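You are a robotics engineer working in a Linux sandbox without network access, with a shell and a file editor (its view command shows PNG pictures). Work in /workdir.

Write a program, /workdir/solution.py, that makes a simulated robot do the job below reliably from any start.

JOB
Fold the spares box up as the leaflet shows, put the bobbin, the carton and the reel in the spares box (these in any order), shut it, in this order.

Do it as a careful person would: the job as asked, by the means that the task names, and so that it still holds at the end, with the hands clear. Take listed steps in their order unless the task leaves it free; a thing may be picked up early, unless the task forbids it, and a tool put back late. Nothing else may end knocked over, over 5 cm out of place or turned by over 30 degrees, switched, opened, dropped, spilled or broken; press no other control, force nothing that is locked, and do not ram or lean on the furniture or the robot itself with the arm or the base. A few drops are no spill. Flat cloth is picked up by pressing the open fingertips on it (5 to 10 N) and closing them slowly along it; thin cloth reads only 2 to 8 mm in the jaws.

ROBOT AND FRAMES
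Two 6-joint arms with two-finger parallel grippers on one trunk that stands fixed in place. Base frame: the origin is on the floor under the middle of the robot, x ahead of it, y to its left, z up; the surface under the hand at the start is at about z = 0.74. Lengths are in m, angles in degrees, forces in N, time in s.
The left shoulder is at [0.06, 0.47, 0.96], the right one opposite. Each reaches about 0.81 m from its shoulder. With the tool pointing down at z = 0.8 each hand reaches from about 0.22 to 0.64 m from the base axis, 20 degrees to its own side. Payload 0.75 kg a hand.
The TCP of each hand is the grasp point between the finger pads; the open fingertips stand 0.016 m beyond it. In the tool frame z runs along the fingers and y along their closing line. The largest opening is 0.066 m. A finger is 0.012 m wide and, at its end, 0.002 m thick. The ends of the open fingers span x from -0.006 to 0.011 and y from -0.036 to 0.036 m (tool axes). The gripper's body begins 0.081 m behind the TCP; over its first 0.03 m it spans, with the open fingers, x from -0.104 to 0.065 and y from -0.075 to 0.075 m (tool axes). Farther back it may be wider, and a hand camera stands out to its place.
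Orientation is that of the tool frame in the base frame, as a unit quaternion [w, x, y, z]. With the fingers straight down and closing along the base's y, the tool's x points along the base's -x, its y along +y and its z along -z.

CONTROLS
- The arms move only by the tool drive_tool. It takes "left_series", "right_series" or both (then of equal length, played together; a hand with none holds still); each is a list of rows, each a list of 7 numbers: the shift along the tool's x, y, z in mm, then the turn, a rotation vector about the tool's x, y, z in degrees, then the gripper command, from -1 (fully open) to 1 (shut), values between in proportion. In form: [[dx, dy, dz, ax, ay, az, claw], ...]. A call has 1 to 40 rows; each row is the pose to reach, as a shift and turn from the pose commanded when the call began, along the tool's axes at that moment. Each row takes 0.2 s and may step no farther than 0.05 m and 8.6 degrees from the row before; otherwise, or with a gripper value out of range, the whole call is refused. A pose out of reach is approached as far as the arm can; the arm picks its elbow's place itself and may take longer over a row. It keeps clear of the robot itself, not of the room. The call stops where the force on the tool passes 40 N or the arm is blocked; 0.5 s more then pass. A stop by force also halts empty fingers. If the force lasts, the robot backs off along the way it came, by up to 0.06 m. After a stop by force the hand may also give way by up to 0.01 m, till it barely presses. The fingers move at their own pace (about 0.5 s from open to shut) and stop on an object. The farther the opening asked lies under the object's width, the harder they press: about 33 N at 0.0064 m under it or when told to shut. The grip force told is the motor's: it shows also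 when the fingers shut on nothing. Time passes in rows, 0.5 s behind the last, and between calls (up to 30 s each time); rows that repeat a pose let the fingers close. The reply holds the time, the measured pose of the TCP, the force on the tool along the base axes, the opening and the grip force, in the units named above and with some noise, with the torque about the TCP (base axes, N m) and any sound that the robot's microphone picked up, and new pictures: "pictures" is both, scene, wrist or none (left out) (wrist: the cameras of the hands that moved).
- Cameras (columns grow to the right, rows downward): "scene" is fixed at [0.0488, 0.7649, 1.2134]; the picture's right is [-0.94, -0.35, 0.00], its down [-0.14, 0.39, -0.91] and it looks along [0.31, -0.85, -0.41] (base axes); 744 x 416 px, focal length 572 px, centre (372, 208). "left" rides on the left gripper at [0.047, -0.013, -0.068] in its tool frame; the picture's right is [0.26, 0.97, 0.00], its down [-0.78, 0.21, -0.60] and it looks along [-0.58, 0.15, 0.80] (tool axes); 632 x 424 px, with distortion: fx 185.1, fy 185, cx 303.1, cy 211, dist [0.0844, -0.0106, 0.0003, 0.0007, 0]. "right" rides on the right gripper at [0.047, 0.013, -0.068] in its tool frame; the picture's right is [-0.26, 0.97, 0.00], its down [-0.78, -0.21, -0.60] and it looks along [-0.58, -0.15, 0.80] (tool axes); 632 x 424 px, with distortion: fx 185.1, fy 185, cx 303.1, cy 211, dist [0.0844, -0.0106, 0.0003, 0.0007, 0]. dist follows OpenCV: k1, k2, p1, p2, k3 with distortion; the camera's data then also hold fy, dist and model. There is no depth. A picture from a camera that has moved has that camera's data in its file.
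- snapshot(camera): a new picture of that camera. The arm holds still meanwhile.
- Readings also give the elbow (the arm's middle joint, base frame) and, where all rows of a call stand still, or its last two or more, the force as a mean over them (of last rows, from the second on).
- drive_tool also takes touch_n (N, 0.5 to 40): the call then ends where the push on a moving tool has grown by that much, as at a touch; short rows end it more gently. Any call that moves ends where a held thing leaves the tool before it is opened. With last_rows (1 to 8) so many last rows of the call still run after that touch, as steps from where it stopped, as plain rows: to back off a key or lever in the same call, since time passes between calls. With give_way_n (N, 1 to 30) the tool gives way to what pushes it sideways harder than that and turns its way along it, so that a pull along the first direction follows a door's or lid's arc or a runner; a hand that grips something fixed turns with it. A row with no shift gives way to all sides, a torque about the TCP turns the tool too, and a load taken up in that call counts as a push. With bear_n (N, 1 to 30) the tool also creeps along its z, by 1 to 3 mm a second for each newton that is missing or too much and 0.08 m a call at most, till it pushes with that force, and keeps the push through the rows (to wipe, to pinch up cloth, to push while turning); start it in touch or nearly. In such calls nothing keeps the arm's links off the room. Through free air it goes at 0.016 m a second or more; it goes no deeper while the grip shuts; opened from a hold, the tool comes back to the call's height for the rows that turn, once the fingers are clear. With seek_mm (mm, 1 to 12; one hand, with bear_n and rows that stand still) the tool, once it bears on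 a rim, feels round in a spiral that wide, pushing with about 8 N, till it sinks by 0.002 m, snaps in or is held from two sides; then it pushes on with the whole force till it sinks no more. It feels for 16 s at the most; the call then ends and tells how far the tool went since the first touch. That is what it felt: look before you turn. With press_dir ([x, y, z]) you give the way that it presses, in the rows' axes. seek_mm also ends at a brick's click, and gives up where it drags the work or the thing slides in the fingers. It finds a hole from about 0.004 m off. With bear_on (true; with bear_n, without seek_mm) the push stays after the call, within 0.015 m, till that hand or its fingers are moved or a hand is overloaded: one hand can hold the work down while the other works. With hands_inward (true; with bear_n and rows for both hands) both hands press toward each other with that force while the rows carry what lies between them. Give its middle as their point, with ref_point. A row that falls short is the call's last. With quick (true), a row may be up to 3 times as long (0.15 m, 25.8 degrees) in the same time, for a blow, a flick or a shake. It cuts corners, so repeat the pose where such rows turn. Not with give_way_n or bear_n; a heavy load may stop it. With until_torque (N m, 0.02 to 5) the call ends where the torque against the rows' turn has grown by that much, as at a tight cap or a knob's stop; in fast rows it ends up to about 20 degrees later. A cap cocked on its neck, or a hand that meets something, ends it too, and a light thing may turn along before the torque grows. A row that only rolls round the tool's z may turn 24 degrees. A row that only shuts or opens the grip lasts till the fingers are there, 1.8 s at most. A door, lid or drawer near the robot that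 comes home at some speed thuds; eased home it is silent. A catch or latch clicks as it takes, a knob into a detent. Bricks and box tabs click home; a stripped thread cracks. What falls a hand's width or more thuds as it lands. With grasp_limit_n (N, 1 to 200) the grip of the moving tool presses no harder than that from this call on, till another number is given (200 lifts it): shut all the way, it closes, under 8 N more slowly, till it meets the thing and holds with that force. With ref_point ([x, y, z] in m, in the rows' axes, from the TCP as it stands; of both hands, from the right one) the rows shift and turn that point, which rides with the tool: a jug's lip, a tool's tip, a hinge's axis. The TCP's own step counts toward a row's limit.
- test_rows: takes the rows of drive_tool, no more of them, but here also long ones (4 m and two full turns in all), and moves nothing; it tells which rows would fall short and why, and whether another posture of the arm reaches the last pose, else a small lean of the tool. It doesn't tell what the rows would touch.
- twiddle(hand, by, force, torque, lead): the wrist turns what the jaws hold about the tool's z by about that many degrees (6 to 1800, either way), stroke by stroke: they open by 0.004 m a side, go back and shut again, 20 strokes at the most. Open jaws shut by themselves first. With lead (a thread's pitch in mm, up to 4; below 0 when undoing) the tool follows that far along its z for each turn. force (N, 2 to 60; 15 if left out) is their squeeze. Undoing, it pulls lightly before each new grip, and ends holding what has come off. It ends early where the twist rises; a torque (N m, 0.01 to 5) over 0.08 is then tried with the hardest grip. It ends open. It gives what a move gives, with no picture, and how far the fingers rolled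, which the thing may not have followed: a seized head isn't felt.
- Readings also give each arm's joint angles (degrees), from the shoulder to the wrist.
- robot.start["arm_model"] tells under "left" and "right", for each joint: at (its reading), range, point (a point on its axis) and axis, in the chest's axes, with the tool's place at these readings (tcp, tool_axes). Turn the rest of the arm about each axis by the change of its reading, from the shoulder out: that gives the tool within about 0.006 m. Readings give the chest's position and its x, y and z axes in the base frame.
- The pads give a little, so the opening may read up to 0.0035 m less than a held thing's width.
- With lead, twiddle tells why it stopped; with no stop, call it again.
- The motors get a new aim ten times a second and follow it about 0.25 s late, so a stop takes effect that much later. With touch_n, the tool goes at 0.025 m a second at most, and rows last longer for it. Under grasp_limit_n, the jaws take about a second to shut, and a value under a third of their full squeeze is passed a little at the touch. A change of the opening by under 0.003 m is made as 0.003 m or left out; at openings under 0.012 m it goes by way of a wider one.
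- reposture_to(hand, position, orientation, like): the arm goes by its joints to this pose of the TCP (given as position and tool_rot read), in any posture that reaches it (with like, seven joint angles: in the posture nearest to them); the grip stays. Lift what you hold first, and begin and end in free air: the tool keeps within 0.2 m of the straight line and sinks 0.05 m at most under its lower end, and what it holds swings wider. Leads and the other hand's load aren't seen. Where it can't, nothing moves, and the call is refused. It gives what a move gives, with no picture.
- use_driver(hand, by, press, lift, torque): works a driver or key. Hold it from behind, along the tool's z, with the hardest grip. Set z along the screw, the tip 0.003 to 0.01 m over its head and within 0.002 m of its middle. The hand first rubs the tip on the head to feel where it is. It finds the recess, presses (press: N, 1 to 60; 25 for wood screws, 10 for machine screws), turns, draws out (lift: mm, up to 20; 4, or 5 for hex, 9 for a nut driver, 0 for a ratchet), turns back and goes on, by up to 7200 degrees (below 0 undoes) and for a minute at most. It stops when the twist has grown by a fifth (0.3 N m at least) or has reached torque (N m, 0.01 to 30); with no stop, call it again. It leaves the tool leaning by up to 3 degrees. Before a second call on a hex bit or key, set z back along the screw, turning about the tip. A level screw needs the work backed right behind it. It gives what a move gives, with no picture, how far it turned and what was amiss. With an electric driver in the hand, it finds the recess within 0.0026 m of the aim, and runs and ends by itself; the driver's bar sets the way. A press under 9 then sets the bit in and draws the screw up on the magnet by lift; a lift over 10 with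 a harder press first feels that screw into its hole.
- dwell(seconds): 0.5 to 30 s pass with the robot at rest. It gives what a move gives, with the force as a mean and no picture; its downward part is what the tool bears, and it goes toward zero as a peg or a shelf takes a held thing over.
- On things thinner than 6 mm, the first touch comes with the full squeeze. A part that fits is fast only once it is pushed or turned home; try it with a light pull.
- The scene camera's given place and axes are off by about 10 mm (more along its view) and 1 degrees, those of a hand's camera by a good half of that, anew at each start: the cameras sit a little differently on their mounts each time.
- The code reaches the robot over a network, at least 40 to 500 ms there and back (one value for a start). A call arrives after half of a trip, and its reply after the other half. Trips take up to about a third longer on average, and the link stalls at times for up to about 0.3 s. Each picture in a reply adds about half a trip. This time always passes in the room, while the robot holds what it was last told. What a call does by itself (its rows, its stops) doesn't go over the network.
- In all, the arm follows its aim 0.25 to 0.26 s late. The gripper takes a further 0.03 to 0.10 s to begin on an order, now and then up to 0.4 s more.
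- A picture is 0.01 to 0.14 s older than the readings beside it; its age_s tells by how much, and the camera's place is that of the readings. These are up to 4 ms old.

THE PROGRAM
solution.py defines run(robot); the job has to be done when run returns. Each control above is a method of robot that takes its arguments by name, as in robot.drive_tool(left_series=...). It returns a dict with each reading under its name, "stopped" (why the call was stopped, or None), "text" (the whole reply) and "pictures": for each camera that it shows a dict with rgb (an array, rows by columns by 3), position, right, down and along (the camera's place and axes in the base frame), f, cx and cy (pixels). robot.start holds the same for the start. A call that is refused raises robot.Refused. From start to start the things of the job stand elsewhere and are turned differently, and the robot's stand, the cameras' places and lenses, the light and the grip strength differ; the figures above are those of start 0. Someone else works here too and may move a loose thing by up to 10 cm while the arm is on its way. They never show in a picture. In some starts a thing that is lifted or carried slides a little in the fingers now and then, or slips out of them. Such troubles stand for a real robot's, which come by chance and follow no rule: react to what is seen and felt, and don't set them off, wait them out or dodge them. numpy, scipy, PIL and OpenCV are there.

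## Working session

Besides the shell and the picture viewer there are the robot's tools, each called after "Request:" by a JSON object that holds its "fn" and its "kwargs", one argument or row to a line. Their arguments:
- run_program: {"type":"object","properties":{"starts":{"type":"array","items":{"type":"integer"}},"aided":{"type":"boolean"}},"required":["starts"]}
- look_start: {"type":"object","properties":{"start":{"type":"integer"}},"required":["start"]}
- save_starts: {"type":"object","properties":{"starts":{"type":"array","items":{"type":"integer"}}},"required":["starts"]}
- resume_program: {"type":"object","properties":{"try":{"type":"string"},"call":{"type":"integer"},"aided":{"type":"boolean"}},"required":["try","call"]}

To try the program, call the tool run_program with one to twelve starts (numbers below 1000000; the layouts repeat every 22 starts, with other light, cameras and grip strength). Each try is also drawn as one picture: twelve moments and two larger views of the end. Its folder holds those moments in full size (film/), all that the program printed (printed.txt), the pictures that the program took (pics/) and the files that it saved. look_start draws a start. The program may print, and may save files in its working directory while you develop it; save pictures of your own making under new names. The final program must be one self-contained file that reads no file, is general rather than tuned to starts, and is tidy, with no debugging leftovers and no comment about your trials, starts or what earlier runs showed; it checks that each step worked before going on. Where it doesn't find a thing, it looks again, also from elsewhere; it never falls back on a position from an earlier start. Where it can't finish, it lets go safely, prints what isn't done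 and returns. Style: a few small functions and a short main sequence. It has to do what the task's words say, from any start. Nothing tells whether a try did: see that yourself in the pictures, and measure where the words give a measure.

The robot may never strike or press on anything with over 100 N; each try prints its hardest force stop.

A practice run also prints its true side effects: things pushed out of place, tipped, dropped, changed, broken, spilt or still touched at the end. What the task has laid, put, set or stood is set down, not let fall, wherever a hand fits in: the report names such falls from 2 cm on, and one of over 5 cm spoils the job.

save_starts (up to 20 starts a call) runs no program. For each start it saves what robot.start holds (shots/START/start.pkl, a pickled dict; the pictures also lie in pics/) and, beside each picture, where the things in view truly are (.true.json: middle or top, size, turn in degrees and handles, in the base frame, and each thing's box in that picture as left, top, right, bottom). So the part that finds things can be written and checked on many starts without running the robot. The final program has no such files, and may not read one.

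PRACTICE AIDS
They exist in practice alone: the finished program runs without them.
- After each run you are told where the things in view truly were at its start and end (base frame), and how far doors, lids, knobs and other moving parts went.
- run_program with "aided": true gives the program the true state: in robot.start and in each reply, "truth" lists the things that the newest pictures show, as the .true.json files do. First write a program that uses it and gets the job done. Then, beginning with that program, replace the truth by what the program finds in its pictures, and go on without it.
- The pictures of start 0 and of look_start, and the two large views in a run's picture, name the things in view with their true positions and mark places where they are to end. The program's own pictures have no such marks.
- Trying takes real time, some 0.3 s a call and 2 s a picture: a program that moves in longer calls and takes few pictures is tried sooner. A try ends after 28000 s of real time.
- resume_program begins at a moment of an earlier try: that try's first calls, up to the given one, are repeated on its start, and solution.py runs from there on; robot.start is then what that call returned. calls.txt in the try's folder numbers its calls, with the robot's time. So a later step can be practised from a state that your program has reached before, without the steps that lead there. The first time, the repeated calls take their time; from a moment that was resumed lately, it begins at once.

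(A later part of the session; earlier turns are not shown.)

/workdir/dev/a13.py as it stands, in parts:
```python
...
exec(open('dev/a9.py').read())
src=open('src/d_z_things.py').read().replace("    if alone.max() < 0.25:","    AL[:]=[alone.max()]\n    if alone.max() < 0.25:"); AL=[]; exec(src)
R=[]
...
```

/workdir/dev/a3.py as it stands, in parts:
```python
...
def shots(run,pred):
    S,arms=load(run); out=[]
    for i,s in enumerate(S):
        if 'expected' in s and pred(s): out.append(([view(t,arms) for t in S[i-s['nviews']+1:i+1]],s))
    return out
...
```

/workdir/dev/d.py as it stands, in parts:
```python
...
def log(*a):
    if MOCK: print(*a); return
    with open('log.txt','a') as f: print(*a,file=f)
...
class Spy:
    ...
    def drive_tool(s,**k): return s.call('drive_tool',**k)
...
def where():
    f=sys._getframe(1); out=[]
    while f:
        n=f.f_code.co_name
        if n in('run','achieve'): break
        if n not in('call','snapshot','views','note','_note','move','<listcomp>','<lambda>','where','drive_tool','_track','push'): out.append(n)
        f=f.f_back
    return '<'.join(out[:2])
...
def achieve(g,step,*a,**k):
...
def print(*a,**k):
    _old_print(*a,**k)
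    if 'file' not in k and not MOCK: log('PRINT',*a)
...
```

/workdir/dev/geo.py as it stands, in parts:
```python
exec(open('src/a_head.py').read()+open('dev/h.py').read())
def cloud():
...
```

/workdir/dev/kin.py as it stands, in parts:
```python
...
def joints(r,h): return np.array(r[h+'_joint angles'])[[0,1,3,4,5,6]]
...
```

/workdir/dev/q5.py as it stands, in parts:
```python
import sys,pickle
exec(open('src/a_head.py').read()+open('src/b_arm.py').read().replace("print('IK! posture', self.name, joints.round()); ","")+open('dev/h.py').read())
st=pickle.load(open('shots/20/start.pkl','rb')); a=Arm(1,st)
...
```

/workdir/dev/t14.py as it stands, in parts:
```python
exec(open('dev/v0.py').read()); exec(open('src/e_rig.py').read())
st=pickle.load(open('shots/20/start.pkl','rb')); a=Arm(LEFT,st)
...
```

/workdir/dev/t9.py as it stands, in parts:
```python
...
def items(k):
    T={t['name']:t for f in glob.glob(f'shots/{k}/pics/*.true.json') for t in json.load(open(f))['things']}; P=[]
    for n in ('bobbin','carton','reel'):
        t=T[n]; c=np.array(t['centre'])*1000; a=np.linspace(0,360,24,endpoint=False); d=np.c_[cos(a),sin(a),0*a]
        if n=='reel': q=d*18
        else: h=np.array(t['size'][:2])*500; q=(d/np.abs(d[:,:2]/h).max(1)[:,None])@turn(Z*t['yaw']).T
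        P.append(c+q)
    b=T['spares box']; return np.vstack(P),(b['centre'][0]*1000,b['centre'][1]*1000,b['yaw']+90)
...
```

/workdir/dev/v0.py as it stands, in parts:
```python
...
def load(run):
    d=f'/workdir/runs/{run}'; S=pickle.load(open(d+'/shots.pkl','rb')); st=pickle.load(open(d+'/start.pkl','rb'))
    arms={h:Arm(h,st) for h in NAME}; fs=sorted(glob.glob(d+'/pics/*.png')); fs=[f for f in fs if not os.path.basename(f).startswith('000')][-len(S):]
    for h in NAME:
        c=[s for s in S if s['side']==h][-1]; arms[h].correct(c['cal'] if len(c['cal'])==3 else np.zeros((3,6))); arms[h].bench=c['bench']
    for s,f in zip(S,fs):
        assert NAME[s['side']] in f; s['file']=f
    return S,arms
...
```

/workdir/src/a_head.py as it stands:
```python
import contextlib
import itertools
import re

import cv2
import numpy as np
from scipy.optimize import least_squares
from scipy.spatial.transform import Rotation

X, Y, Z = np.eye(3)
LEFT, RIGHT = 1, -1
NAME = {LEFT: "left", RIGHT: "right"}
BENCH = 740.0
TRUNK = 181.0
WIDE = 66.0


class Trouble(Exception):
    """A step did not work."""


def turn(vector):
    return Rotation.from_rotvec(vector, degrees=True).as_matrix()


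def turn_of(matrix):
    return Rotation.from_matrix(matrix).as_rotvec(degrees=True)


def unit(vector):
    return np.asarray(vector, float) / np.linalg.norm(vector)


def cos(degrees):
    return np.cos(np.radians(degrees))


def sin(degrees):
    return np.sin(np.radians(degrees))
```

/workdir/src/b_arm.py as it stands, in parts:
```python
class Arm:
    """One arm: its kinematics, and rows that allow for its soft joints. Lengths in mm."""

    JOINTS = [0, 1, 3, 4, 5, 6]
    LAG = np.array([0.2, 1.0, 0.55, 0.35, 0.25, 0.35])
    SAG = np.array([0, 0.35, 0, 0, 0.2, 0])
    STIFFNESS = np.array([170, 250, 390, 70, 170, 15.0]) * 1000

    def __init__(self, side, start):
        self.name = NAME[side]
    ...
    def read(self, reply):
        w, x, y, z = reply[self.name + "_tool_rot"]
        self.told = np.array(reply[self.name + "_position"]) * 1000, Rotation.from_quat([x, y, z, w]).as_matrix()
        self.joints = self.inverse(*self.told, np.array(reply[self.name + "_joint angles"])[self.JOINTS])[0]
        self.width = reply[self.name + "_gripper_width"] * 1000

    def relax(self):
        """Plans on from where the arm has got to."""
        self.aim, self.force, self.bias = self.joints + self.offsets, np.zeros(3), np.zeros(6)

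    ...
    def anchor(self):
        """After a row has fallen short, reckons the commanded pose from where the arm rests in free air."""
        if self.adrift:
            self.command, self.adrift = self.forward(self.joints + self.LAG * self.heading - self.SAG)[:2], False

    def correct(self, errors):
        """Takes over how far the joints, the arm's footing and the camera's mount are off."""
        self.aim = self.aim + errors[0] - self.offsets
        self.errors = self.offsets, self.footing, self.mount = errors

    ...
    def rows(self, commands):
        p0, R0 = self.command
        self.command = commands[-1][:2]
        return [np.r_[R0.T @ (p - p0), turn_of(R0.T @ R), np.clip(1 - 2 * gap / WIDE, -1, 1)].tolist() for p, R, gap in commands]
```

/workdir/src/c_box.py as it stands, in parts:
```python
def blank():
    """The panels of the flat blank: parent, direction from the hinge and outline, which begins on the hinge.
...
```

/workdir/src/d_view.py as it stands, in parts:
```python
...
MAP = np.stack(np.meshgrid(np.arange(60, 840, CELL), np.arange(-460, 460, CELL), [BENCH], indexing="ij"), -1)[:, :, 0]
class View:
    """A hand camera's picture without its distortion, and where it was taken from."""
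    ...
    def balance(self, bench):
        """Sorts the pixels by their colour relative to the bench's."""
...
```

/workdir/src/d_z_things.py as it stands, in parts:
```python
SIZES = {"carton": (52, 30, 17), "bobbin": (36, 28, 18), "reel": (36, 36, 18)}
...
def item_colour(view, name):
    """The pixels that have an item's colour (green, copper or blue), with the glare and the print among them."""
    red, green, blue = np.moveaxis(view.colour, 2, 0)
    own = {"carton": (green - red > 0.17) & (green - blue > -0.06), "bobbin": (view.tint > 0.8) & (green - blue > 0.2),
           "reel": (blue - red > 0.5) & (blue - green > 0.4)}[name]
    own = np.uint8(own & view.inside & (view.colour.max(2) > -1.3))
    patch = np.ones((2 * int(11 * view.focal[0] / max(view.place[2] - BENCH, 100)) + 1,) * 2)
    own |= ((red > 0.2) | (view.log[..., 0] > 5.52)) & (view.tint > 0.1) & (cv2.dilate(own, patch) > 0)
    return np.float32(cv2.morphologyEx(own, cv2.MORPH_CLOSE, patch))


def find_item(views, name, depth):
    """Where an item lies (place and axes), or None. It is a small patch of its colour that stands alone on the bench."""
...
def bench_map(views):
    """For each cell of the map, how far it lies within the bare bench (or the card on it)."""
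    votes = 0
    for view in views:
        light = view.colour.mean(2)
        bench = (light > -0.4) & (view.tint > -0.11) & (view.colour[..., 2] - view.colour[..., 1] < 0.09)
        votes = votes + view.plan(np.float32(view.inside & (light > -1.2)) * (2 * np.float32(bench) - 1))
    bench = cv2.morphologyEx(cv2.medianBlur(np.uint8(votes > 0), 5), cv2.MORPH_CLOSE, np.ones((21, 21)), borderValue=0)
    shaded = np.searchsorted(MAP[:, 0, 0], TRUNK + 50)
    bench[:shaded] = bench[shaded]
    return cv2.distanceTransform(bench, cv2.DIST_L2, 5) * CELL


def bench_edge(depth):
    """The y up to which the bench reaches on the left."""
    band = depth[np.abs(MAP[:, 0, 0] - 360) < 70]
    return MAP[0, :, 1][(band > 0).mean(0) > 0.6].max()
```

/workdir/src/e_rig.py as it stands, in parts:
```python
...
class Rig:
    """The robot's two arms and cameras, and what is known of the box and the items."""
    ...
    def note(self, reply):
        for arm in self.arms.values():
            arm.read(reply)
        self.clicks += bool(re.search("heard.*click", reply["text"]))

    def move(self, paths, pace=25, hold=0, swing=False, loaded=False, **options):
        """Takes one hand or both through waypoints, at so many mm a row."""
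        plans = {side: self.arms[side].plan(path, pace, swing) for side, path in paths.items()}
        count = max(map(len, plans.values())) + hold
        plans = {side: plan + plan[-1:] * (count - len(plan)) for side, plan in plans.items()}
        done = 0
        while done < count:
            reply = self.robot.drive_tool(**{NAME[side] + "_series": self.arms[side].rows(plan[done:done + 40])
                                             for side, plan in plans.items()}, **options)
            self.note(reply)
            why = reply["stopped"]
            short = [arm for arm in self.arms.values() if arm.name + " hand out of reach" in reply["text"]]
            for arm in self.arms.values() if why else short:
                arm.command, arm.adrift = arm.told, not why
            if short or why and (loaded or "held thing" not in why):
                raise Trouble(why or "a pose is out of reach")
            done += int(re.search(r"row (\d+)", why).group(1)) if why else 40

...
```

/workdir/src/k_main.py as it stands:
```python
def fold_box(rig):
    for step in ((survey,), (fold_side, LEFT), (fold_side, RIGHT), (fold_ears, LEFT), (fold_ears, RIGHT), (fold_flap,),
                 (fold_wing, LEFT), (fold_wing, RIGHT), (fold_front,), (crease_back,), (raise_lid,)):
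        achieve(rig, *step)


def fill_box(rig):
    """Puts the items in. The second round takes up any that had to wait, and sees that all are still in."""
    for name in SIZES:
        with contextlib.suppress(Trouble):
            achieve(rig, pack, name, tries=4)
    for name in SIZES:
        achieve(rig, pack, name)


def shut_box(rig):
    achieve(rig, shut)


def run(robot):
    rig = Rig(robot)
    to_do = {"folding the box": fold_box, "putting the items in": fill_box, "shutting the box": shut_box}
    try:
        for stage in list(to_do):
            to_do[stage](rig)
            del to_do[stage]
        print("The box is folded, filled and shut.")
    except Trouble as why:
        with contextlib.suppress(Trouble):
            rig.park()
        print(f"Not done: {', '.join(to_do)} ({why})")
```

```bash
cd /workdir; cat > dev/s2.py <<'E'
"""item finder regression on recorded runs"""
import json,cv2,numpy as np,pickle,sys,glob
ns={'__name__':'x'}; exec('\n'.join(open(f).read() for f in sorted(glob.glob('src/*.py'))),ns); globals().update({k:v for k,v in ns.items() if not k.startswith('__')})
def truth(l): return {t['name']:t for t in l[::-1]}
for run in sys.argv[1:]:
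    S=pickle.load(open(run+'/shots.pkl','rb')); st=pickle.load(open(run+'/start.pkl','rb'))
    files=sorted(f for f in glob.glob(run+'/pics/*.png') if not f.split('/')[-1].startswith('000'))
    cal={s['side']:s['cal'] for s in S}; ben={s['side']:s['bench'] for s in S}
    def view(i):
        s=S[i]; a=Arm(s['side'],st); a.joints=s['joints']; a.correct(cal[s['side']]); return View({**s['pic'],'rgb':cv2.imread(files[i])[...,::-1]},a).balance(ben[s['side']])
    if len(files)!=len(S): print(run,'files',len(files),len(S)); continue
    vs=[view(i) for i in range(12)]; depth=bench_map(vs); bad=[]; n=0
    groups=[list(range(12))]+[[i,i+1] for i in range(12,len(S)-1) if S[i]['tag'].startswith(('check','locate')) and S[i]['side']==1 and S[i+1]['side']==-1][::2]+[[i] for i in range(12,len(S)) if S[i]['tag'].startswith('approach')]
    for g in groups:
        V=vs if len(g)==12 else [view(i) for i in g]; T={}
        for i in range(g[-1]+1): T.update(truth(S[i]['truth']))
        for name in SIZES:
            o=find_item(V,name,depth)
            if o is None:
                if len(g)==12: bad.append((name,'none in survey'))
                continue
            n+=1; e=np.linalg.norm(o[0][:2]-np.array(T[name]['centre'][:2])*1000)
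            if e>22: bad.append((name,S[g[0]]['n'],len(g),o[0][:2].round().tolist(),round(e)))
    print(run,n,'edge',bench_edge(depth),'d200',depth[35,::23].round().tolist(),bad,flush=True)
E
(timeout 560 python3 dev/s2.py runs/063_start* > /tmp/a.txt 2>&1 &  timeout 560 python3 dev/s2.py runs/057_start* > /tmp/b.txt 2>&1; wait); cut -c1-330 /tmp/a.txt /tmp/b.txt
```

```text
runs/063_start82 27 edge 188.0 d200 [0.0, 56.0, 148.0, 240.0, 272.0, 180.0, 88.0, 0.0, 0.0, 0.0] [('bobbin', 36, 1, [262.0, 94.0], 29)]
runs/063_start83 36 edge 188.0 d200 [0.0, 56.0, 148.0, 240.0, 284.0, 192.0, 100.0, 8.0, 0.0, 0.0] []
runs/063_start84 33 edge 288.0 d200 [0.0, 56.0, 142.0, 221.0, 310.0, 292.0, 200.0, 108.0, 16.0, 0.0] [('carton', 287, 1, [386.0, 28.0], 23)]
runs/063_start85 32 edge 284.0 d200 [0.0, 56.0, 148.0, 240.0, 192.0, 100.0, 8.0, 0.0, 0.0, 0.0] [('carton', 317, 1, [388.0, 38.0], 25), ('bobbin', 332, 1, [217.0, -94.0], 194)]
runs/063_start86 33 edge 288.0 d200 [0.0, 56.0, 148.0, 240.0, 328.0, 288.0, 196.0, 104.0, 12.0, 0.0] []
runs/063_start87 34 edge 288.0 d200 [0.0, 0.0, 0.0, 0.0, 0.0, 0.0, 40.0, 0.0, 0.0, 0.0] [('bobbin', 304, 1, [328.0, 82.0], 25)]
runs/063_start90 30 edge 288.0 d200 [0.0, 56.0, 140.0, 218.0, 306.0, 292.0, 200.0, 108.0, 16.0, 0.0] []
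runs/063_start92 35 edge 188.0 d200 [0.0, 56.0, 148.0, 240.0, 284.0, 192.0, 100.0, 8.0, 0.0, 0.0] []
runs/063_start95 28 edge 288.0 d200 [0.0, 56.0, 146.0, 222.0, 310.0, 288.0, 196.0, 104.0, 12.0, 0.0] []
runs/063_start98 31 edge 332.0 d200 [0.0, 56.0, 104.0, 178.0, 262.0, 336.0, 244.0, 152.0, 60.0, 0.0] []
runs/057_start66 28 edge 336.0 d200 [0.0, 56.0, 104.0, 176.0, 260.0, 340.0, 248.0, 156.0, 64.0, 0.0] []
runs/057_start67 36 edge 288.0 d200 [0.0, 56.0, 146.0, 223.0, 309.0, 292.0, 200.0, 108.0, 16.0, 0.0] []
runs/057_start69 39 edge 288.0 d200 [0.0, 56.0, 145.0, 220.0, 307.0, 292.0, 200.0, 108.0, 16.0, 0.0] []
runs/057_start71 26 edge 336.0 d200 [0.0, 56.0, 98.0, 173.0, 257.0, 340.0, 248.0, 156.0, 64.0, 0.0] []
runs/057_start72 29 edge 288.0 d200 [0.0, 56.0, 143.0, 220.0, 308.0, 292.0, 200.0, 108.0, 16.0, 0.0] [('carton', 285, 1, [376.0, 30.0], 26)]
runs/057_start74 34 edge 240.0 d200 [0.0, 56.0, 148.0, 240.0, 332.0, 240.0, 148.0, 56.0, 0.0, 0.0] []
runs/057_start75 39 edge 188.0 d200 [0.0, 56.0, 148.0, 240.0, 280.0, 188.0, 96.0, 4.0, 0.0, 0.0] []
runs/057_start77 58 edge 188.0 d200 [0.0, 56.0, 148.0, 240.0, 284.0, 192.0, 100.0, 8.0, 0.0, 0.0] [('bobbin', 36, 1, [633.0, 118.0], 22), ('carton', 316, 1, [386.0, -40.0], 32)]
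runs/057_start79 37 edge 184.0 d200 [0.0, 56.0, 148.0, 240.0, 280.0, 188.0, 96.0, 4.0, 0.0, 0.0] [('carton', 333, 1, [371.0, -54.0], 47)]
runs/057_start81 31 edge 188.0 d200 [0.0, 56.0, 148.0, 240.0, 284.0, 192.0, 100.0, 8.0, 0.0, 0.0] []
```

```bash
cd /workdir; python3 - <<'E'
import pickle,glob,cv2,numpy as np
run='runs/063_start85'
S=pickle.load(open(run+'/shots.pkl','rb')); files=sorted(f for f in glob.glob(run+'/pics/*.png') if not f.split('/')[-1].startswith('000'))
i=[k for k,s in enumerate(S) if s['n']==332][0]
run2='runs/063_start87'; f2=sorted(f for f in glob.glob(run2+'/pics/*.png') if not f.split('/')[-1].startswith('000'))
cv2.imwrite('/tmp/s.png',np.hstack([cv2.imread(files[i]),cv2.imread(f2[10])]))
E
```

```text
(no output)
```

View /tmp/s.png

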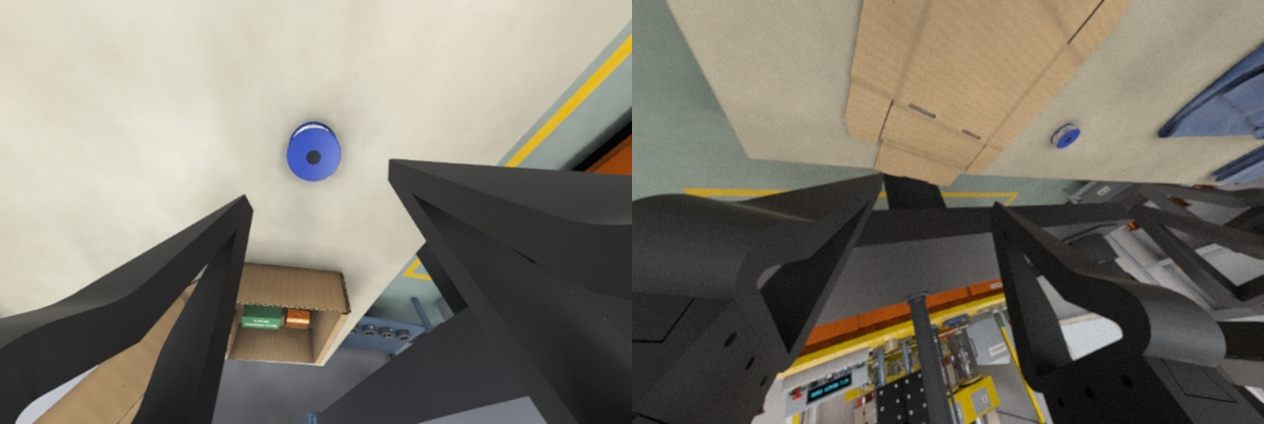

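```bash
cd /workdir; cat > dev/s3.py <<'E'
import json,cv2,numpy as np,pickle,sys,glob
src='\n'.join(open(f).read() for f in sorted(glob.glob('src/*.py'))).replace("bench[:shaded] = bench[shaded]","pass")
ns={'__name__':'x'}; exec(src,ns); globals().update({k:v for k,v in ns.items() if not k.startswith('__')})
for run in sys.argv[1:]:
    S=pickle.load(open(run+'/shots.pkl','rb')); st=pickle.load(open(run+'/start.pkl','rb'))
    files=sorted(f for f in glob.glob(run+'/pics/*.png') if not f.split('/')[-1].startswith('000'))
    cal={s['side']:s['cal'] for s in S}; ben={s['side']:s['bench'] for s in S}
    def view(i):
        s=S[i]; a=Arm(s['side'],st); a.joints=s['joints']; a.correct(cal[s['side']]); return View({**s['pic'],'rgb':cv2.imread(files[i])[...,::-1]},a).balance(ben[s['side']])
    depth=bench_map([view(i) for i in range(12)])
    print(run,int(run.split('start')[1])%22,[int(MAP[(depth[:,j]>0).argmax(),0,0]) for j in range(40,170,12)],flush=True)
E
(python3 dev/s3.py runs/063_start* > /tmp/a.txt 2>&1 &  python3 dev/s3.py runs/057_start* > /tmp/b.txt 2>&1; wait); cut -c1-330 /tmp/a.txt /tmp/b.txt
```

```text
runs/063_start82 16 [184, 192, 192, 192, 192, 196, 196, 192, 192, 200, 240]
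runs/063_start83 17 [184, 192, 196, 196, 204, 204, 204, 188, 188, 192, 208]
runs/063_start84 18 [200, 204, 204, 200, 208, 208, 208, 212, 212, 204, 204]
runs/063_start85 19 [232, 232, 232, 168, 168, 216, 216, 208, 228, 240, 240]
runs/063_start86 20 [196, 192, 192, 192, 196, 196, 196, 200, 200, 196, 196]
runs/063_start87 21 [244, 248, 248, 244, 244, 244, 244, 212, 228, 236, 244]
runs/063_start90 2 [220, 220, 220, 196, 192, 192, 192, 192, 192, 192, 192]
runs/063_start92 4 [200, 204, 204, 204, 204, 204, 204, 204, 200, 196, 200]
runs/063_start95 7 [192, 204, 208, 204, 196, 192, 192, 192, 192, 188, 192]
runs/063_start98 10 [192, 192, 192, 200, 204, 204, 204, 204, 204, 204, 208]
runs/057_start66 0 [192, 192, 192, 196, 196, 196, 200, 204, 204, 204, 204]
runs/057_start67 1 [184, 184, 188, 188, 188, 196, 196, 188, 196, 200, 200]
runs/057_start69 3 [188, 188, 188, 192, 196, 196, 132, 192, 192, 192, 192]
runs/057_start71 5 [180, 180, 188, 188, 184, 188, 192, 192, 192, 192, 192]
runs/057_start72 6 [188, 192, 192, 196, 204, 204, 204, 204, 204, 184, 196]
runs/057_start74 8 [204, 204, 196, 204, 204, 204, 204, 200, 196, 196, 192]
runs/057_start75 9 [200, 200, 200, 204, 204, 208, 208, 208, 200, 200, 200]
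runs/057_start77 11 [200, 200, 204, 204, 204, 204, 200, 200, 200, 204, 204]
runs/057_start79 13 [176, 180, 180, 180, 184, 184, 184, 180, 184, 184, 192]
runs/057_start81 15 [192, 196, 196, 164, 196, 196, 192, 192, 196, 196, 200]
```

```bash
cd /workdir; python3 - <<'E'
s=open('src/d_z_things.py').read()
s=s.replace("TRUNK + 50)","TRUNK + 34)")
s=s.replace('''    own = {"carton": (green - red > 0.17) & (green - blue > -0.06), "bobbin": (view.tint > 0.8) & (green - blue > 0.2),
           "reel": (blue - red > 0.5) & (blue - green > 0.4)}[name]''','''    own = {"carton": (green - red > 0.17) & (green - blue > -0.06),
           "bobbin": (view.tint > 0.8) & (green - blue > 0.2) & (red - green > 0.2 * (green - blue)),
           "reel": (blue - red > 0.5) & (blue - green > 0.4)}[name]''')
open('src/d_z_things.py','w').write(s)
E
python3 - <<'E'
import cv2,numpy as np
im=cv2.imread('/tmp/s.png')[...,::-1].astype(float); L=np.log(im+8)
b=L[60,200]; print('yellow',(L[95,575]-b).round(2),(L[70,603]-b).round(2)); b=L[60,1000+160]; print((L[193,730]-b).round(2),(L[195,960]-b).round(2))
import glob
for f,box in (('/workdir/runs/063_start82/pics/042_left.png',(305,130,335,172)),):
    im=cv2.imread(f)[...,::-1].astype(float); L=np.log(cv2.GaussianBlur(im,(0,0),.8)+8); c=(L[box[1]:box[3],box[0]:box[2]]-L[220,280]).reshape(-1,3); r=(c[:,0]-c[:,1])/(c[:,1]-c[:,2]); print(np.percentile(r,[2,10,50,90]).round(2))
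E
(timeout 560 python3 dev/s2.py runs/063_start* > /tmp/a.txt 2>&1 &  timeout 560 python3 dev/s2.py runs/057_start* > /tmp/b.txt 2>&1; wait); cut -c1-330 /tmp/a.txt /tmp/b.txt
```

```text
yellow [-0.01 -0.17 -1.29] [ 0.02 -0.16 -1.61]
[ 0.15  0.01 -0.91] [ 0.02 -0.12 -0.85]
[0.74 0.8  0.88 1.  ]
runs/063_start82 27 edge 188.0 d200 [0.0, 56.0, 148.0, 240.0, 260.0, 168.0, 76.0, 0.0, 0.0, 0.0] [('bobbin', 36, 1, [262.0, 94.0], 29)]
runs/063_start83 36 edge 188.0 d200 [0.0, 56.0, 148.0, 240.0, 280.0, 188.0, 96.0, 4.0, 0.0, 0.0] []
runs/063_start84 33 edge 288.0 d200 [0.0, 56.0, 142.0, 221.0, 310.0, 236.0, 144.0, 52.0, 0.0, 0.0] [('carton', 287, 1, [386.0, 28.0], 23)]
runs/063_start85 31 edge 284.0 d200 [0.0, 0.0, 0.0, 16.0, 108.0, 44.0, 0.0, 0.0, 0.0, 0.0] [('carton', 317, 1, [388.0, 38.0], 25)]
runs/063_start86 33 edge 288.0 d200 [0.0, 56.0, 148.0, 240.0, 328.0, 260.0, 168.0, 76.0, 0.0, 0.0] []
runs/063_start87 34 edge 288.0 d200 [0.0, 0.0, 0.0, 0.0, 0.0, 0.0, 0.0, 0.0, 0.0, 0.0] [('bobbin', 304, 1, [328.0, 82.0], 25)]
runs/063_start90 30 edge 288.0 d200 [0.0, 56.0, 0.0, 12.0, 104.0, 196.0, 200.0, 108.0, 16.0, 0.0] []
runs/063_start92 35 edge 188.0 d200 [0.0, 56.0, 148.0, 240.0, 280.0, 188.0, 96.0, 4.0, 0.0, 0.0] []
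runs/063_start95 28 edge 288.0 d200 [0.0, 56.0, 146.0, 222.0, 310.0, 288.0, 196.0, 104.0, 12.0, 0.0] []
runs/063_start98 31 edge 332.0 d200 [0.0, 56.0, 104.0, 178.0, 262.0, 336.0, 244.0, 152.0, 60.0, 0.0] []
runs/057_start66 28 edge 336.0 d200 [0.0, 56.0, 104.0, 176.0, 260.0, 340.0, 248.0, 156.0, 64.0, 0.0] []
runs/057_start67 36 edge 288.0 d200 [0.0, 56.0, 146.0, 223.0, 309.0, 292.0, 200.0, 108.0, 16.0, 0.0] []
runs/057_start69 39 edge 288.0 d200 [0.0, 56.0, 145.0, 220.0, 307.0, 280.0, 188.0, 96.0, 4.0, 0.0] []
runs/057_start71 26 edge 336.0 d200 [0.0, 56.0, 98.0, 173.0, 257.0, 340.0, 248.0, 156.0, 64.0, 0.0] []
runs/057_start72 29 edge 288.0 d200 [0.0, 56.0, 143.0, 220.0, 308.0, 292.0, 200.0, 108.0, 16.0, 0.0] [('carton', 285, 1, [376.0, 30.0], 26)]
runs/057_start74 34 edge 240.0 d200 [0.0, 56.0, 148.0, 240.0, 332.0, 240.0, 148.0, 56.0, 0.0, 0.0] []
runs/057_start75 39 edge 188.0 d200 [0.0, 56.0, 148.0, 240.0, 280.0, 188.0, 96.0, 4.0, 0.0, 0.0] []
runs/057_start77 58 edge 188.0 d200 [0.0, 56.0, 148.0, 240.0, 284.0, 192.0, 100.0, 8.0, 0.0, 0.0] [('bobbin', 36, 1, [633.0, 118.0], 22), ('carton', 316, 1, [386.0, -40.0], 32)]
runs/057_start79 37 edge 184.0 d200 [0.0, 0.0, 36.0, 128.0, 220.0, 188.0, 96.0, 4.0, 0.0, 0.0] [('carton', 333, 1, [371.0, -54.0], 47)]
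runs/057_start81 31 edge 188.0 d200 [0.0, 56.0, 148.0, 240.0, 280.0, 188.0, 96.0, 4.0, 0.0, 0.0] []
```

```bash
cd /workdir; ./b dev/d.py; for r in runs/063_start*; do echo $r $(grep -a -c PRINT $r/log.txt) $(grep -a -c "click" $r/log.txt) $(grep -a -c "thud" $r/log.txt); done; grep -a -h -A14 "^== shut" runs/063_start9[058]/log.txt | grep -a "flap=" | cut -c1-120 | head -n 20
```

```text
runs/063_start82 9 0 0
runs/063_start83 1 1 0
runs/063_start84 1 1 0
runs/063_start85 1 1 0
runs/063_start86 1 1 0
runs/063_start87 1 1 0
runs/063_start90 1 1 0
runs/063_start92 1 1 0
runs/063_start95 1 1 0
runs/063_start98 1 1 0
322 t617 shut l:e[5 0 5]F[8 -4 0]w0.0 r:e[2 -2 -1]F[-1 0 7]w0.0 flap=79 
323 t618 shut l:e[7 -1 9]F[8 -4 2]w0.0 r:e[2 -2 -2]F[-5 -4 14]w0.0 lid=45 flap=100 
324 t619 shut l:e[2 -2 9]F[4 -1 5]w0.0 r:e[2 -2 -2]F[5 9 8]w0.0 flap=105 lid=56 
326 t622 shut l:e[-4 1 -6]F[1 -1 3]w0.0 r:e[0 -4 -2]F[1 2 7]w0.0 flap=93 lid=87 
351 t664 shut l:e[3 0 5]F[8 -5 0]w0.0 r:e[2 0 -1]F[0 2 10]w0.0 flap=81 
352 t665 shut l:e[6 -1 9]F[5 -3 0]w0.0 r:e[3 0 -1]F[-4 -5 15]w0.0 flap=102 
353 t666 shut l:e[1 0 8]F[4 -1 3]w0.0 r:e[2 0 -1]F[7 9 10]w0.0 flap=106 lid=56 
355 t669 shut l:e[-4 1 -4]F[3 -1 3]w0.0 r:e[0 -2 -1]F[0 4 8]w0.0 flap=94 lid=85 
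349 t658 shut l:e[3 0 4]F[7 -5 0]w0.0 r:e[2 0 0]F[1 3 9]w0.0 flap=78 
350 t660 shut l:e[6 -1 7]F[9 -5 1]w0.0 r:e[2 -1 -1]F[-4 -3 14]w0.0 flap=100 bobbin=(327,57,752,3,0) 
351 t661 shut l:e[2 -1 8]F[5 -1 4]w0.0 r:e[1 -2 -1]F[3 11 9]w0.0 box[-2 0 2] flap=103 lid=54 carton=(379,64,751,-177,0) 
353 t664 shut l:e[-4 1 -6]F[4 -2 4]w0.0 r:e[-1 -4 -1]F[1 3 9]w0.0 box[-2 0 2] flap=94 lid=86 
```

Request:
{"fn": "run_program", "kwargs": {
  "starts": [82],
  "aided": true
}}

```text
start 82: the program ran to its end; ended at 706 s after 396 calls; force stops 0; side effects: none; picture: runs/064_start82/film.png
truly, at the start (base frame, m): spares box middle [0.339, -0.063, 0.741], turned -86.0 degrees; bobbin middle [0.278, 0.088, 0.749], turned 62.0 degrees; spares box inside top [0.34, -0.063, 0.743], turned -86.0 degrees; carton middle [0.462, 0.125, 0.748], turned 110.0 degrees; reel middle [0.524, -0.244, 0.749], turned 94.0 degrees; spares box right side middle [0.345, -0.162, 0.741], turned to -0.0 degrees (shut 90.0, open 0.0); spares box right back ear middle [0.433, -0.156, 0.741], turned to 0.0 degrees (shut 90.0, open 0.0); spares box right front ear middle [0.253, -0.168, 0.741], turned to -0.0 degrees (shut 90.0, open 0.0); spares box back wall middle [0.428, -0.057, 0.741], turned to -0.0 degrees (shut 90.0, open 0.0); spares box right lid wing middle [0.52, -0.14, 0.741], turned to 0.0 degrees (shut 90.0, open 0.0); spares box front wall middle [0.249, -0.069, 0.741], turned to -0.0 degrees (shut 90.0, open 0.0); spares box wall top middle [0.224, -0.07, 0.741], turned to -0.0 degrees (shut 90.0, open 0.0); spares box lid middle [0.512, -0.052, 0.741], turned to -0.0 degrees (shut 90.0, open 0.0); spares box inner wall middle [0.198, -0.072, 0.741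], turned to 0.0 degrees (shut 90.0, open 0.0); spares box left side middle [0.332, 0.036, 0.741], turned to -0.0 degrees (shut 90.0, open 0.0); spares box left front ear middle [0.241, 0.03, 0.741], turned to -0.0 degrees (shut 90.0, open 0.0)
truly, at the end (base frame, m): spares box inside top [0.361, -0.037, 0.743], turned -92.0 degrees; spares box left side middle [0.362, 0.039, 0.764], turned to 89.8 degrees (shut 90.0, open 0.0); spares box right side middle [0.357, -0.114, 0.764], turned to 89.8 degrees (shut 90.0, open 0.0); spares box left lid wing middle [0.367, 0.032, 0.767], turned to 99.4 degrees (shut 90.0, open 0.0); spares box right lid wing middle [0.363, -0.107, 0.767], turned to 99.5 degrees (shut 90.0, open 0.0); spares box lid middle [0.367, -0.038, 0.783], turned to 95.6 degrees (shut 90.0, open 0.0); spares box wall top middle [0.296, -0.035, 0.787], turned to 83.9 degrees (shut 90.0, open 0.0); spares box back wall middle [0.427, -0.039, 0.764], turned to 87.4 degrees (shut 90.0, open 0.0); spares box inner wall middle [0.3, -0.036, 0.765], turned to 95.2 degrees (shut 90.0, open 0.0); spares box lid flap middle [0.304, -0.036, 0.762], turned to 84.0 degrees (shut 90.0, open 0.0); spares box front wall middle [0.293, -0.035, 0.764], turned to 89.4 degrees (shut 90.0, open 0.0); box leaflet middle [0.723, -0.049, 0.873], turned -92.0 degrees
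truly, parts that move: spares box right side turns from 90 (shut) to 0 (open) degrees: -0 at the start, -0 to 137.3 on the way, 89.8 at the end; spares box right back ear turns from 90 (shut) to 0 (open) degrees: 0 at the start, -5.8 to 153 on the way, 89.4 at the end; spares box right front ear turns from 90 (shut) to 0 (open) degrees: -0 at the start, -5.9 to 152.6 on the way, 89.6 at the end; spares box back wall turns from 90 (shut) to 0 (open) degrees: -0 at the start, -2.2 to 90.7 on the way, 87.4 at the end; spares box right lid wing turns from 90 (shut) to 0 (open) degrees: 0 at the start, 0 to 172 on the way, 99.5 at the end; spares box front wall turns from 90 (shut) to 0 (open) degrees: -0 at the start, -0 to 90.7 on the way, 89.4 at the end; spares box wall top turns from 90 (shut) to 0 (open) degrees: -0 at the start, -0 to 98.3 on the way, 83.9 at the end; spares box lid turns from 90 (shut) to 0 (open) degrees: -0 at the start, -0.2 to 95.7 on the way, 95.6 at the end
The box is folded, filled and shut.
```

```bash
cd /workdir; sed -n 22,48p runs/064_start82/log.txt | cut -c1-170
```

```text
30 t51 fly<park l:e[-1 1 -2]F[6 -6 -3]w65.5 r:e[0 2 3]F[-6 -4 2]w66.1  
  item carton n2 err[2 -5 31]
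  see [238] d[0 0 0] err[-0.4  0.1 -0. ] 
  plan bobbin 283 88 tilt36 gy0 way0 -> 496 148 90 6s
33 t58 fly<approach l:e[0 0 -1]F[0 -1 -5]w65.5 r:e[-1 0 1]F[-1 -1 -4]w66.1  
34 t60 fly<approach l:e[-1 -1 0]F[4 -4 -4]w65.5 r:e[-1 0 1]F[6 2 -2]w66.1  
35 t62 approach<transfer l:e[0 -3 3]F[-3 4 2]w65.5  
  item bobbin n1 err[1 1 -0]
37 t63 settle<transfer l:e[0 -3 3]F[-3 3 3]w65.5  
38 t66 transfer<set_aside l:e[1 -2 0]F[-3 4 3]w26.9  
39 t68 transfer<set_aside l:e[0 1 -5]F[4 -5 -6]w26.9 bobbin=(278,90,777,63,1) 
40 t71 transfer<set_aside l:e[-2 1 -4]F[-8 4 2]w26.9 bobbin=(489,148,777,91,1) 
41 t72 transfer<set_aside l:e[0 -1 -2]F[-3 2 3]w26.9 bobbin=(491,147,758,91,1) 
42 t72 transfer<set_aside l:e[1 -1 0]F[-6 3 8]w26.9 bobbin=(492,146,749,91,0) 
43 t74 transfer<set_aside l:e[1 1 -4]F[-2 1 2]w38.9  
44 t75 transfer<set_aside l:e[1 3 -9]F[0 0 -4]w38.9  
45 t79 fly<park l:e[-1 1 -2]F[5 -5 -3]w66.1 r:e[1 2 2]F[-5 -2 2]w66.1  
  see [246] d[0 0 0] err[-0.3  0.1  0. ] 
48 t81 fly<slide_out l:e[1 0 2]F[-6 7 2]w0.0 r:e[1 1 1]F[-6 -5 0]w0.0  
  see [163] d[0 1 0] err[-0.5  0.9 -0. ] 
51 t84 slide_out<bring l:e[-2 0 -1]F[1 1 13]w0.0 r:e[-1 0 -1]F[2 0 15]w0.0  
52 t86 slide_out<bring l:e[-2 1 -1]F[8 -8 6]w0.0 r:e[-3 2 -1]F[10 4 6]w0.0 box[4 -5 1]  
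53 t87 fly<park l:e[0 0 -4]F[0 0 -4]w0.0 r:e[-2 1 -3]F[-2 0 -4]w0.0 box[3 -4 1]  
54 t88 fly<park l:e[-2 -1 -1]F[6 -5 -3]w65.5 r:e[0 0 0]F[5 4 -1]w65.8 box[3 -4 1]  
  item bobbin n2 err[0 0 -89]
  see [261] d[3 -4 1] err[ 0.1  0.  -0.2] 
57 t91 fly<pin l:e[2 -2 2]F[-3 6 1]w65.5 r:e[1 0 2]F[-4 -5 2]w0.0  
```

View /workdir/start0/pics/000_scene.png

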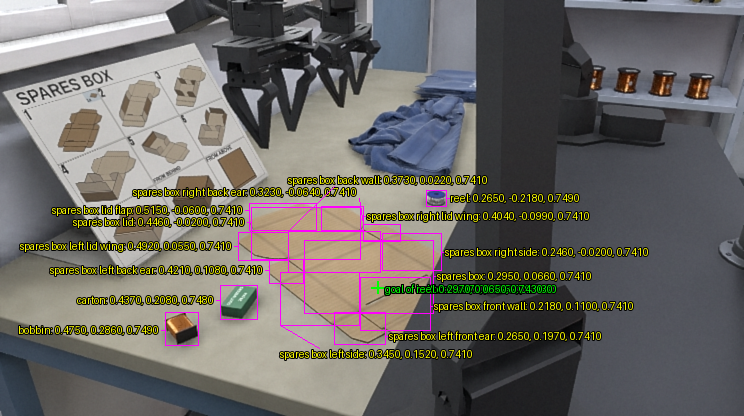

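```bash
cd /workdir; cat > dev/e23.py <<'E'
RESUME='063_start82'
_i2=Rig.__init__
def _init2(g,robot):
    _i2(g,robot)
    for a in g.arms.values():
        a.read(robot.start); a.command=a.told; a.relax(); a.gap=WIDE; a.adrift=True; a.anchor()
    g.items['carton']=np.array([401.,148,740]),turn(Z*0); del g.items['bobbin']
Rig.__init__=_init2
def run(robot):
    rig=Rig(robot); rig.robot.count=rig.robot.skip=0
    achieve(rig,make_room)
E
./b dev/d.py dev/e23.py; grep -a -n "^6[0-9] " runs/063_start82/log.txt | cut -c1-80; sed -n 60,66p runs/063_start82/calls.txt | cut -c1-100
```

```text
58:60 t139 transfer<set_aside l:e[-1 1 -4]F[1 -1 0]w40.9  
59:61 t141 transfer<set_aside l:e[1 -1 -2]F[-1 0 -3]w40.9  
60:62 t143 fly<park l:e[-1 0 -2]F[7 -6 -3]w65.8 r:e[1 1 3]F[-5 -3 1]w66.1  
64:65 t169 fly<park l:e[-2 -1 3]F[-1 1 -2]w65.8 r:e[3 3 2]F[-2 -1 1]w66.1  
68:68 t196 fly<park l:e[0 -3 6]F[-2 2 2]w65.8 r:e[0 1 -1]F[2 1 1]w66.1  
60 139.2 s drive_tool
61 140.9 s drive_tool
62 142.8 s drive_tool
63 142.8 s snapshot
64 143.0 s snapshot
65 169.1 s drive_tool
66 169.2 s snapshot
```

Request:
{"fn": "resume_program", "kwargs": {
  "try": "063_start82",
  "call": 62,
  "aided": true
}}

```text
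start 82: the program ran to its end; ended at 173 s after 24 calls; force stops 0; side effects: none; picture: runs/065_start82/film.png
truly, at the start (base frame, m): spares box middle [0.339, -0.063, 0.741], turned -86.0 degrees; bobbin middle [0.278, 0.088, 0.749], turned 62.0 degrees; spares box inside top [0.34, -0.063, 0.743], turned -86.0 degrees; carton middle [0.462, 0.125, 0.748], turned 110.0 degrees; reel middle [0.524, -0.244, 0.749], turned 94.0 degrees; spares box right side middle [0.345, -0.162, 0.741], turned to -0.0 degrees (shut 90.0, open 0.0); spares box right back ear middle [0.433, -0.156, 0.741], turned to 0.0 degrees (shut 90.0, open 0.0); spares box right front ear middle [0.253, -0.168, 0.741], turned to -0.0 degrees (shut 90.0, open 0.0); spares box back wall middle [0.428, -0.057, 0.741], turned to -0.0 degrees (shut 90.0, open 0.0); spares box right lid wing middle [0.52, -0.14, 0.741], turned to 0.0 degrees (shut 90.0, open 0.0); spares box front wall middle [0.249, -0.069, 0.741], turned to -0.0 degrees (shut 90.0, open 0.0); spares box wall top middle [0.224, -0.07, 0.741], turned to -0.0 degrees (shut 90.0, open 0.0); spares box lid middle [0.512, -0.052, 0.741], turned to -0.0 degrees (shut 90.0, open 0.0); spares box inner wall middle [0.198, -0.072, 0.741], turned to 0.0 degrees (shut 90.0, open 0.0); spares box left side middle [0.332, 0.036, 0.741], turned to -0.0 degrees (shut 90.0, open 0.0); spares box left front ear middle [0.241, 0.03, 0.741], turned to -0.0 degrees (shut 90.0, open 0.0)
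truly, at the end (base frame, m): spares box middle [0.339, -0.063, 0.741], turned -86.0 degrees; bobbin middle [0.492, 0.148, 0.749], turned -154.0 degrees; spares box inside top [0.34, -0.063, 0.743], turned -86.0 degrees; carton middle [0.397, 0.148, 0.748], turned -180.0 degrees; reel middle [0.524, -0.244, 0.749], turned 94.0 degrees; spares box right side middle [0.345, -0.162, 0.741], turned to -0.0 degrees (shut 90.0, open 0.0); spares box left side middle [0.332, 0.036, 0.741], turned to -0.0 degrees (shut 90.0, open 0.0); spares box right back ear middle [0.433, -0.156, 0.741], turned to 0.0 degrees (shut 90.0, open 0.0); spares box left back ear middle [0.421, 0.042, 0.741], turned to 0.0 degrees (shut 90.0, open 0.0); spares box right front ear middle [0.253, -0.168, 0.741], turned to -0.0 degrees (shut 90.0, open 0.0); spares box left front ear middle [0.241, 0.03, 0.741], turned to -0.0 degrees (shut 90.0, open 0.0); spares box back wall middle [0.428, -0.057, 0.741], turned to -0.0 degrees (shut 90.0, open 0.0); spares box front wall middle [0.249, -0.069, 0.741], turned to -0.0 degrees (shut 90.0, open 0.0); spares box right lid wing middle [0.52, -0.14, 0.741], turned to 0.0 degrees (shut 90.0, open 0.0); spares box left lid wing middle [0.508, 0.037, 0.741], turned to 0.0 degrees (shut 90.0, open 0.0); spares box wall top middle [0.224, -0.07, 0.741], turned to -0.0 degrees (shut 90.0, open 0.0)
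truly, parts that move: spares box right side turns from 90 (shut) to 0 (open) degrees: -0 at the start, -0 to -0 on the way, -0 at the end; spares box right back ear turns from 90 (shut) to 0 (open) degrees: 0 at the start, 0 to 0 on the way, 0 at the end; spares box right front ear turns from 90 (shut) to 0 (open) degrees: -0 at the start, -0 to -0 on the way, -0 at the end; spares box back wall turns from 90 (shut) to 0 (open) degrees: -0 at the start, -0 to -0 on the way, -0 at the end; spares box right lid wing turns from 90 (shut) to 0 (open) degrees: 0 at the start, 0 to 0 on the way, 0 at the end; spares box front wall turns from 90 (shut) to 0 (open) degrees: -0 at the start, -0 to -0 on the way, -0 at the end; spares box wall top turns from 90 (shut) to 0 (open) degrees: -0 at the start, -0 to -0 on the way, -0 at the end; spares box lid turns from 90 (shut) to 0 (open) degrees: -0 at the start, -0 to -0 on the way, -0 at the end
```

```bash
cd /workdir; cut -c1-170 runs/065_start82/log.txt | head -n 40
```

```text
resume 18 18.3 142.8
== make_room  (resume at 18) spot 343 -63 4
19 t144 fly<locate l:e[-1 2 11]F[0 0 -4]w65.8 r:e[1 0 -2]F[0 0 -5]w66.1 bobbin=(194,111,749,68,0) carton=(397,148,748,-180,0) reel=(524,-244,749,94,0) 
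20 t145 fly<locate l:e[-4 2 11]F[5 -6 -1]w65.8 r:e[1 2 0]F[3 1 -2]w66.1  
  item bobbin not found in 2 views
23 t148 fly<locate l:e[-4 2 15]F[1 -1 3]w65.8 r:e[-1 2 -3]F[1 1 3]w66.1  
  item carton n2 err[1 -12 58]
  item bobbin not found in 2 views
26 t150 fly<locate l:e[-4 0 15]F[-5 5 -1]w65.8 r:e[-3 1 -2]F[4 2 -2]w66.1  
  item carton n2 err[-2 -2 -58]
  plan bobbin 196 110 tilt36 gy65 way0 -> 496 148 180 1s
29 t154 fly<approach l:e[-1 -2 13]F[-5 6 1]w65.8 r:e[-1 1 -2]F[1 0 3]w66.1  
30 t155 approach<transfer l:e[-2 -2 12]F[1 -1 3]w65.8  
  item bobbin n1 err[-2 0 4]
32 t157 settle<transfer l:e[-1 -2 9]F[5 -5 -4]w65.8  
33 t159 transfer<set_aside l:e[1 -3 9]F[-1 2 6]w35.0 bobbin=(188,107,749,99,1) 
34 t160 transfer<set_aside l:e[1 0 5]F[4 -6 -6]w35.0 bobbin=(193,111,774,98,35) 
35 t164 transfer<set_aside l:e[0 -3 13]F[-5 3 2]w35.0 bobbin=(491,146,782,-154,33) 
36 t166 transfer<set_aside l:e[2 -3 14]F[-4 3 4]w35.0 bobbin=(492,146,761,-154,33) 
37 t166 transfer<set_aside l:e[4 -5 19]F[-8 6 11]w35.0 bobbin=(495,143,755,-154,32) 
38 t167 transfer<set_aside l:e[2 -3 11]F[-2 1 0]w46.8 bobbin=(492,148,749,-154,0) 
39 t169 transfer<set_aside l:e[0 0 10]F[0 0 -4]w46.8  
40 t173 fly<park l:e[-3 0 13]F[0 -1 -5]w65.0 r:e[0 3 -1]F[-4 -3 1]w66.1  
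  item carton n2 err[2 -2 39]
  see [261] d[0 0 0] err[-0.4 -0.4  0. ] 
```

```bash
cd /workdir; python3 - <<'E'
def sub(f,a,b):
    s=open('src/'+f).read(); assert s.count(a)==1,(f,a,s.count(a)); open('src/'+f,'w').write(s.replace(a,b))
def head(f,t):
    s=open('src/'+f).read(); open('src/'+f,'w').write(f'# ---- {t}\n\n'+s.lstrip('\n'))
sub('a_head.py','import contextlib\n','''"""Folds up the spares box, puts the carton, the bobbin and the reel in it, and shuts it.

The hand cameras find the box and the items, and calibrate the arms on the flat blank. Each crease is bent past
its place, since card springs back, and is looked at before the next one. Lengths are in mm, angles in degrees
and forces in N.
"""
import contextlib
''')
sub('b_arm.py',' and rows that allow for its soft joints. Lengths in mm."""',' and rows that allow for its soft joints."""')
sub('b_arm.py','''        p0, R0 = self.command
        self.command = commands[-1][:2]
''','''        p0, R0 = self.command
''')
sub('e_rig.py','''            reply = self.robot.drive_tool(**{NAME[side] + "_series": self.arms[side].rows(plan[done:done + 40])
                                             for side, plan in plans.items()}, **options)
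            self.note(reply)
            why = reply["stopped"]
            short = [arm for arm in self.arms.values() if arm.name + " hand out of reach" in reply["text"]]
            for arm in self.arms.values() if why else short:
                arm.command, arm.adrift = arm.told, not why
            if short or why and (loaded or "held thing" not in why):
                raise Trouble(why or "a pose is out of reach")
''','''            why = self.drive({self.arms[side]: plan[done:done + 40] for side, plan in plans.items()}, **options)
            if why and (loaded or "held thing" not in why):
                raise Trouble(why)
''')
sub('e_rig.py','''    def move(self, paths,''','''    def drive(self, commands, **options):
        """Sends one call's worth of commanded poses, and tells why it was stopped, if it was."""
        try:
            reply = self.robot.drive_tool(**{arm.name + "_series": arm.rows(poses) for arm, poses in commands.items()}, **options)
        except self.robot.Refused as why:
            raise Trouble(f"a move was refused: {why}") from why
        self.note(reply)
        for arm, poses in commands.items():
            arm.command = poses[-1][:2]
        why = reply["stopped"]
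        short = [arm for arm in self.arms.values() if arm.name + " hand out of reach" in reply["text"]]
        for arm in self.arms.values() if why else short:
            arm.command, arm.adrift = arm.told, not why
        if short:
            raise Trouble(why or "a pose is out of reach")
        return why

    def move(self, paths,''')
head('b_arm.py','The arms')
head('c_box.py','The model of the box')
head('d_view.py','Seeing the box')
head('d_z_things.py','Seeing the items')
head('e_rig.py','Moving')
head('f_look.py','Looking and checking')
head('g_spot.py','Moving the box on the bench')
head('h_fold.py','Folding')
head('i_items.py','Picking and placing')
head('j_shut.py','Shutting')
head('k_main.py','The job')
E
sed -i "s/'call','snapshot','views','note','_note','move',/'call','snapshot','views','note','_note','move','drive',/" dev/d.py
./b; python3 -m pyflakes solution.py 2>&1 | head; awk 'length>130' solution.py | wc -l; awk 'length>140' solution.py | wc -l; python3 - <<'E'
import ast,re
s=open('/workdir/solution.py').read(); t=ast.parse(s)
names=[n.name for n in ast.walk(t) if isinstance(n,(ast.FunctionDef,ast.ClassDef))]+[x.id for n in t.body if isinstance(n,ast.Assign) for x in ast.walk(n.targets[0]) if isinstance(x,ast.Name)]
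print([n for n in set(names) if len(re.findall(r'\b'+n+r'\b',s))<2])
for f in ast.walk(t):
    if isinstance(f,ast.FunctionDef):
        used={n.id for n in ast.walk(f) if isinstance(n,ast.Name) and isinstance(n.ctx,ast.Load)}
        st={n.id for n in ast.walk(f) if isinstance(n,ast.Name) and isinstance(n.ctx,ast.Store)}|{a.arg for a in f.args.args}
        u=st-used-{'_','self'}
        if u: print(f.name,u)
print(sorted(((f.end_lineno-f.lineno+1,f.name) for f in ast.walk(t) if isinstance(f,ast.FunctionDef)),reverse=True)[:10])
E
```

```text
python3.13: No module named pyflakes
17
3
['run']
places_in_box {'side'}
[(39, 'shut'), (38, 'calibrate'), (36, 'edges'), (26, 'blank'), (25, 'find_item'), (24, 'fold_front'), (24, 'fold_ears'), (23, 'survey'), (23, 'slide_out'), (23, 'raise_lid')]
```

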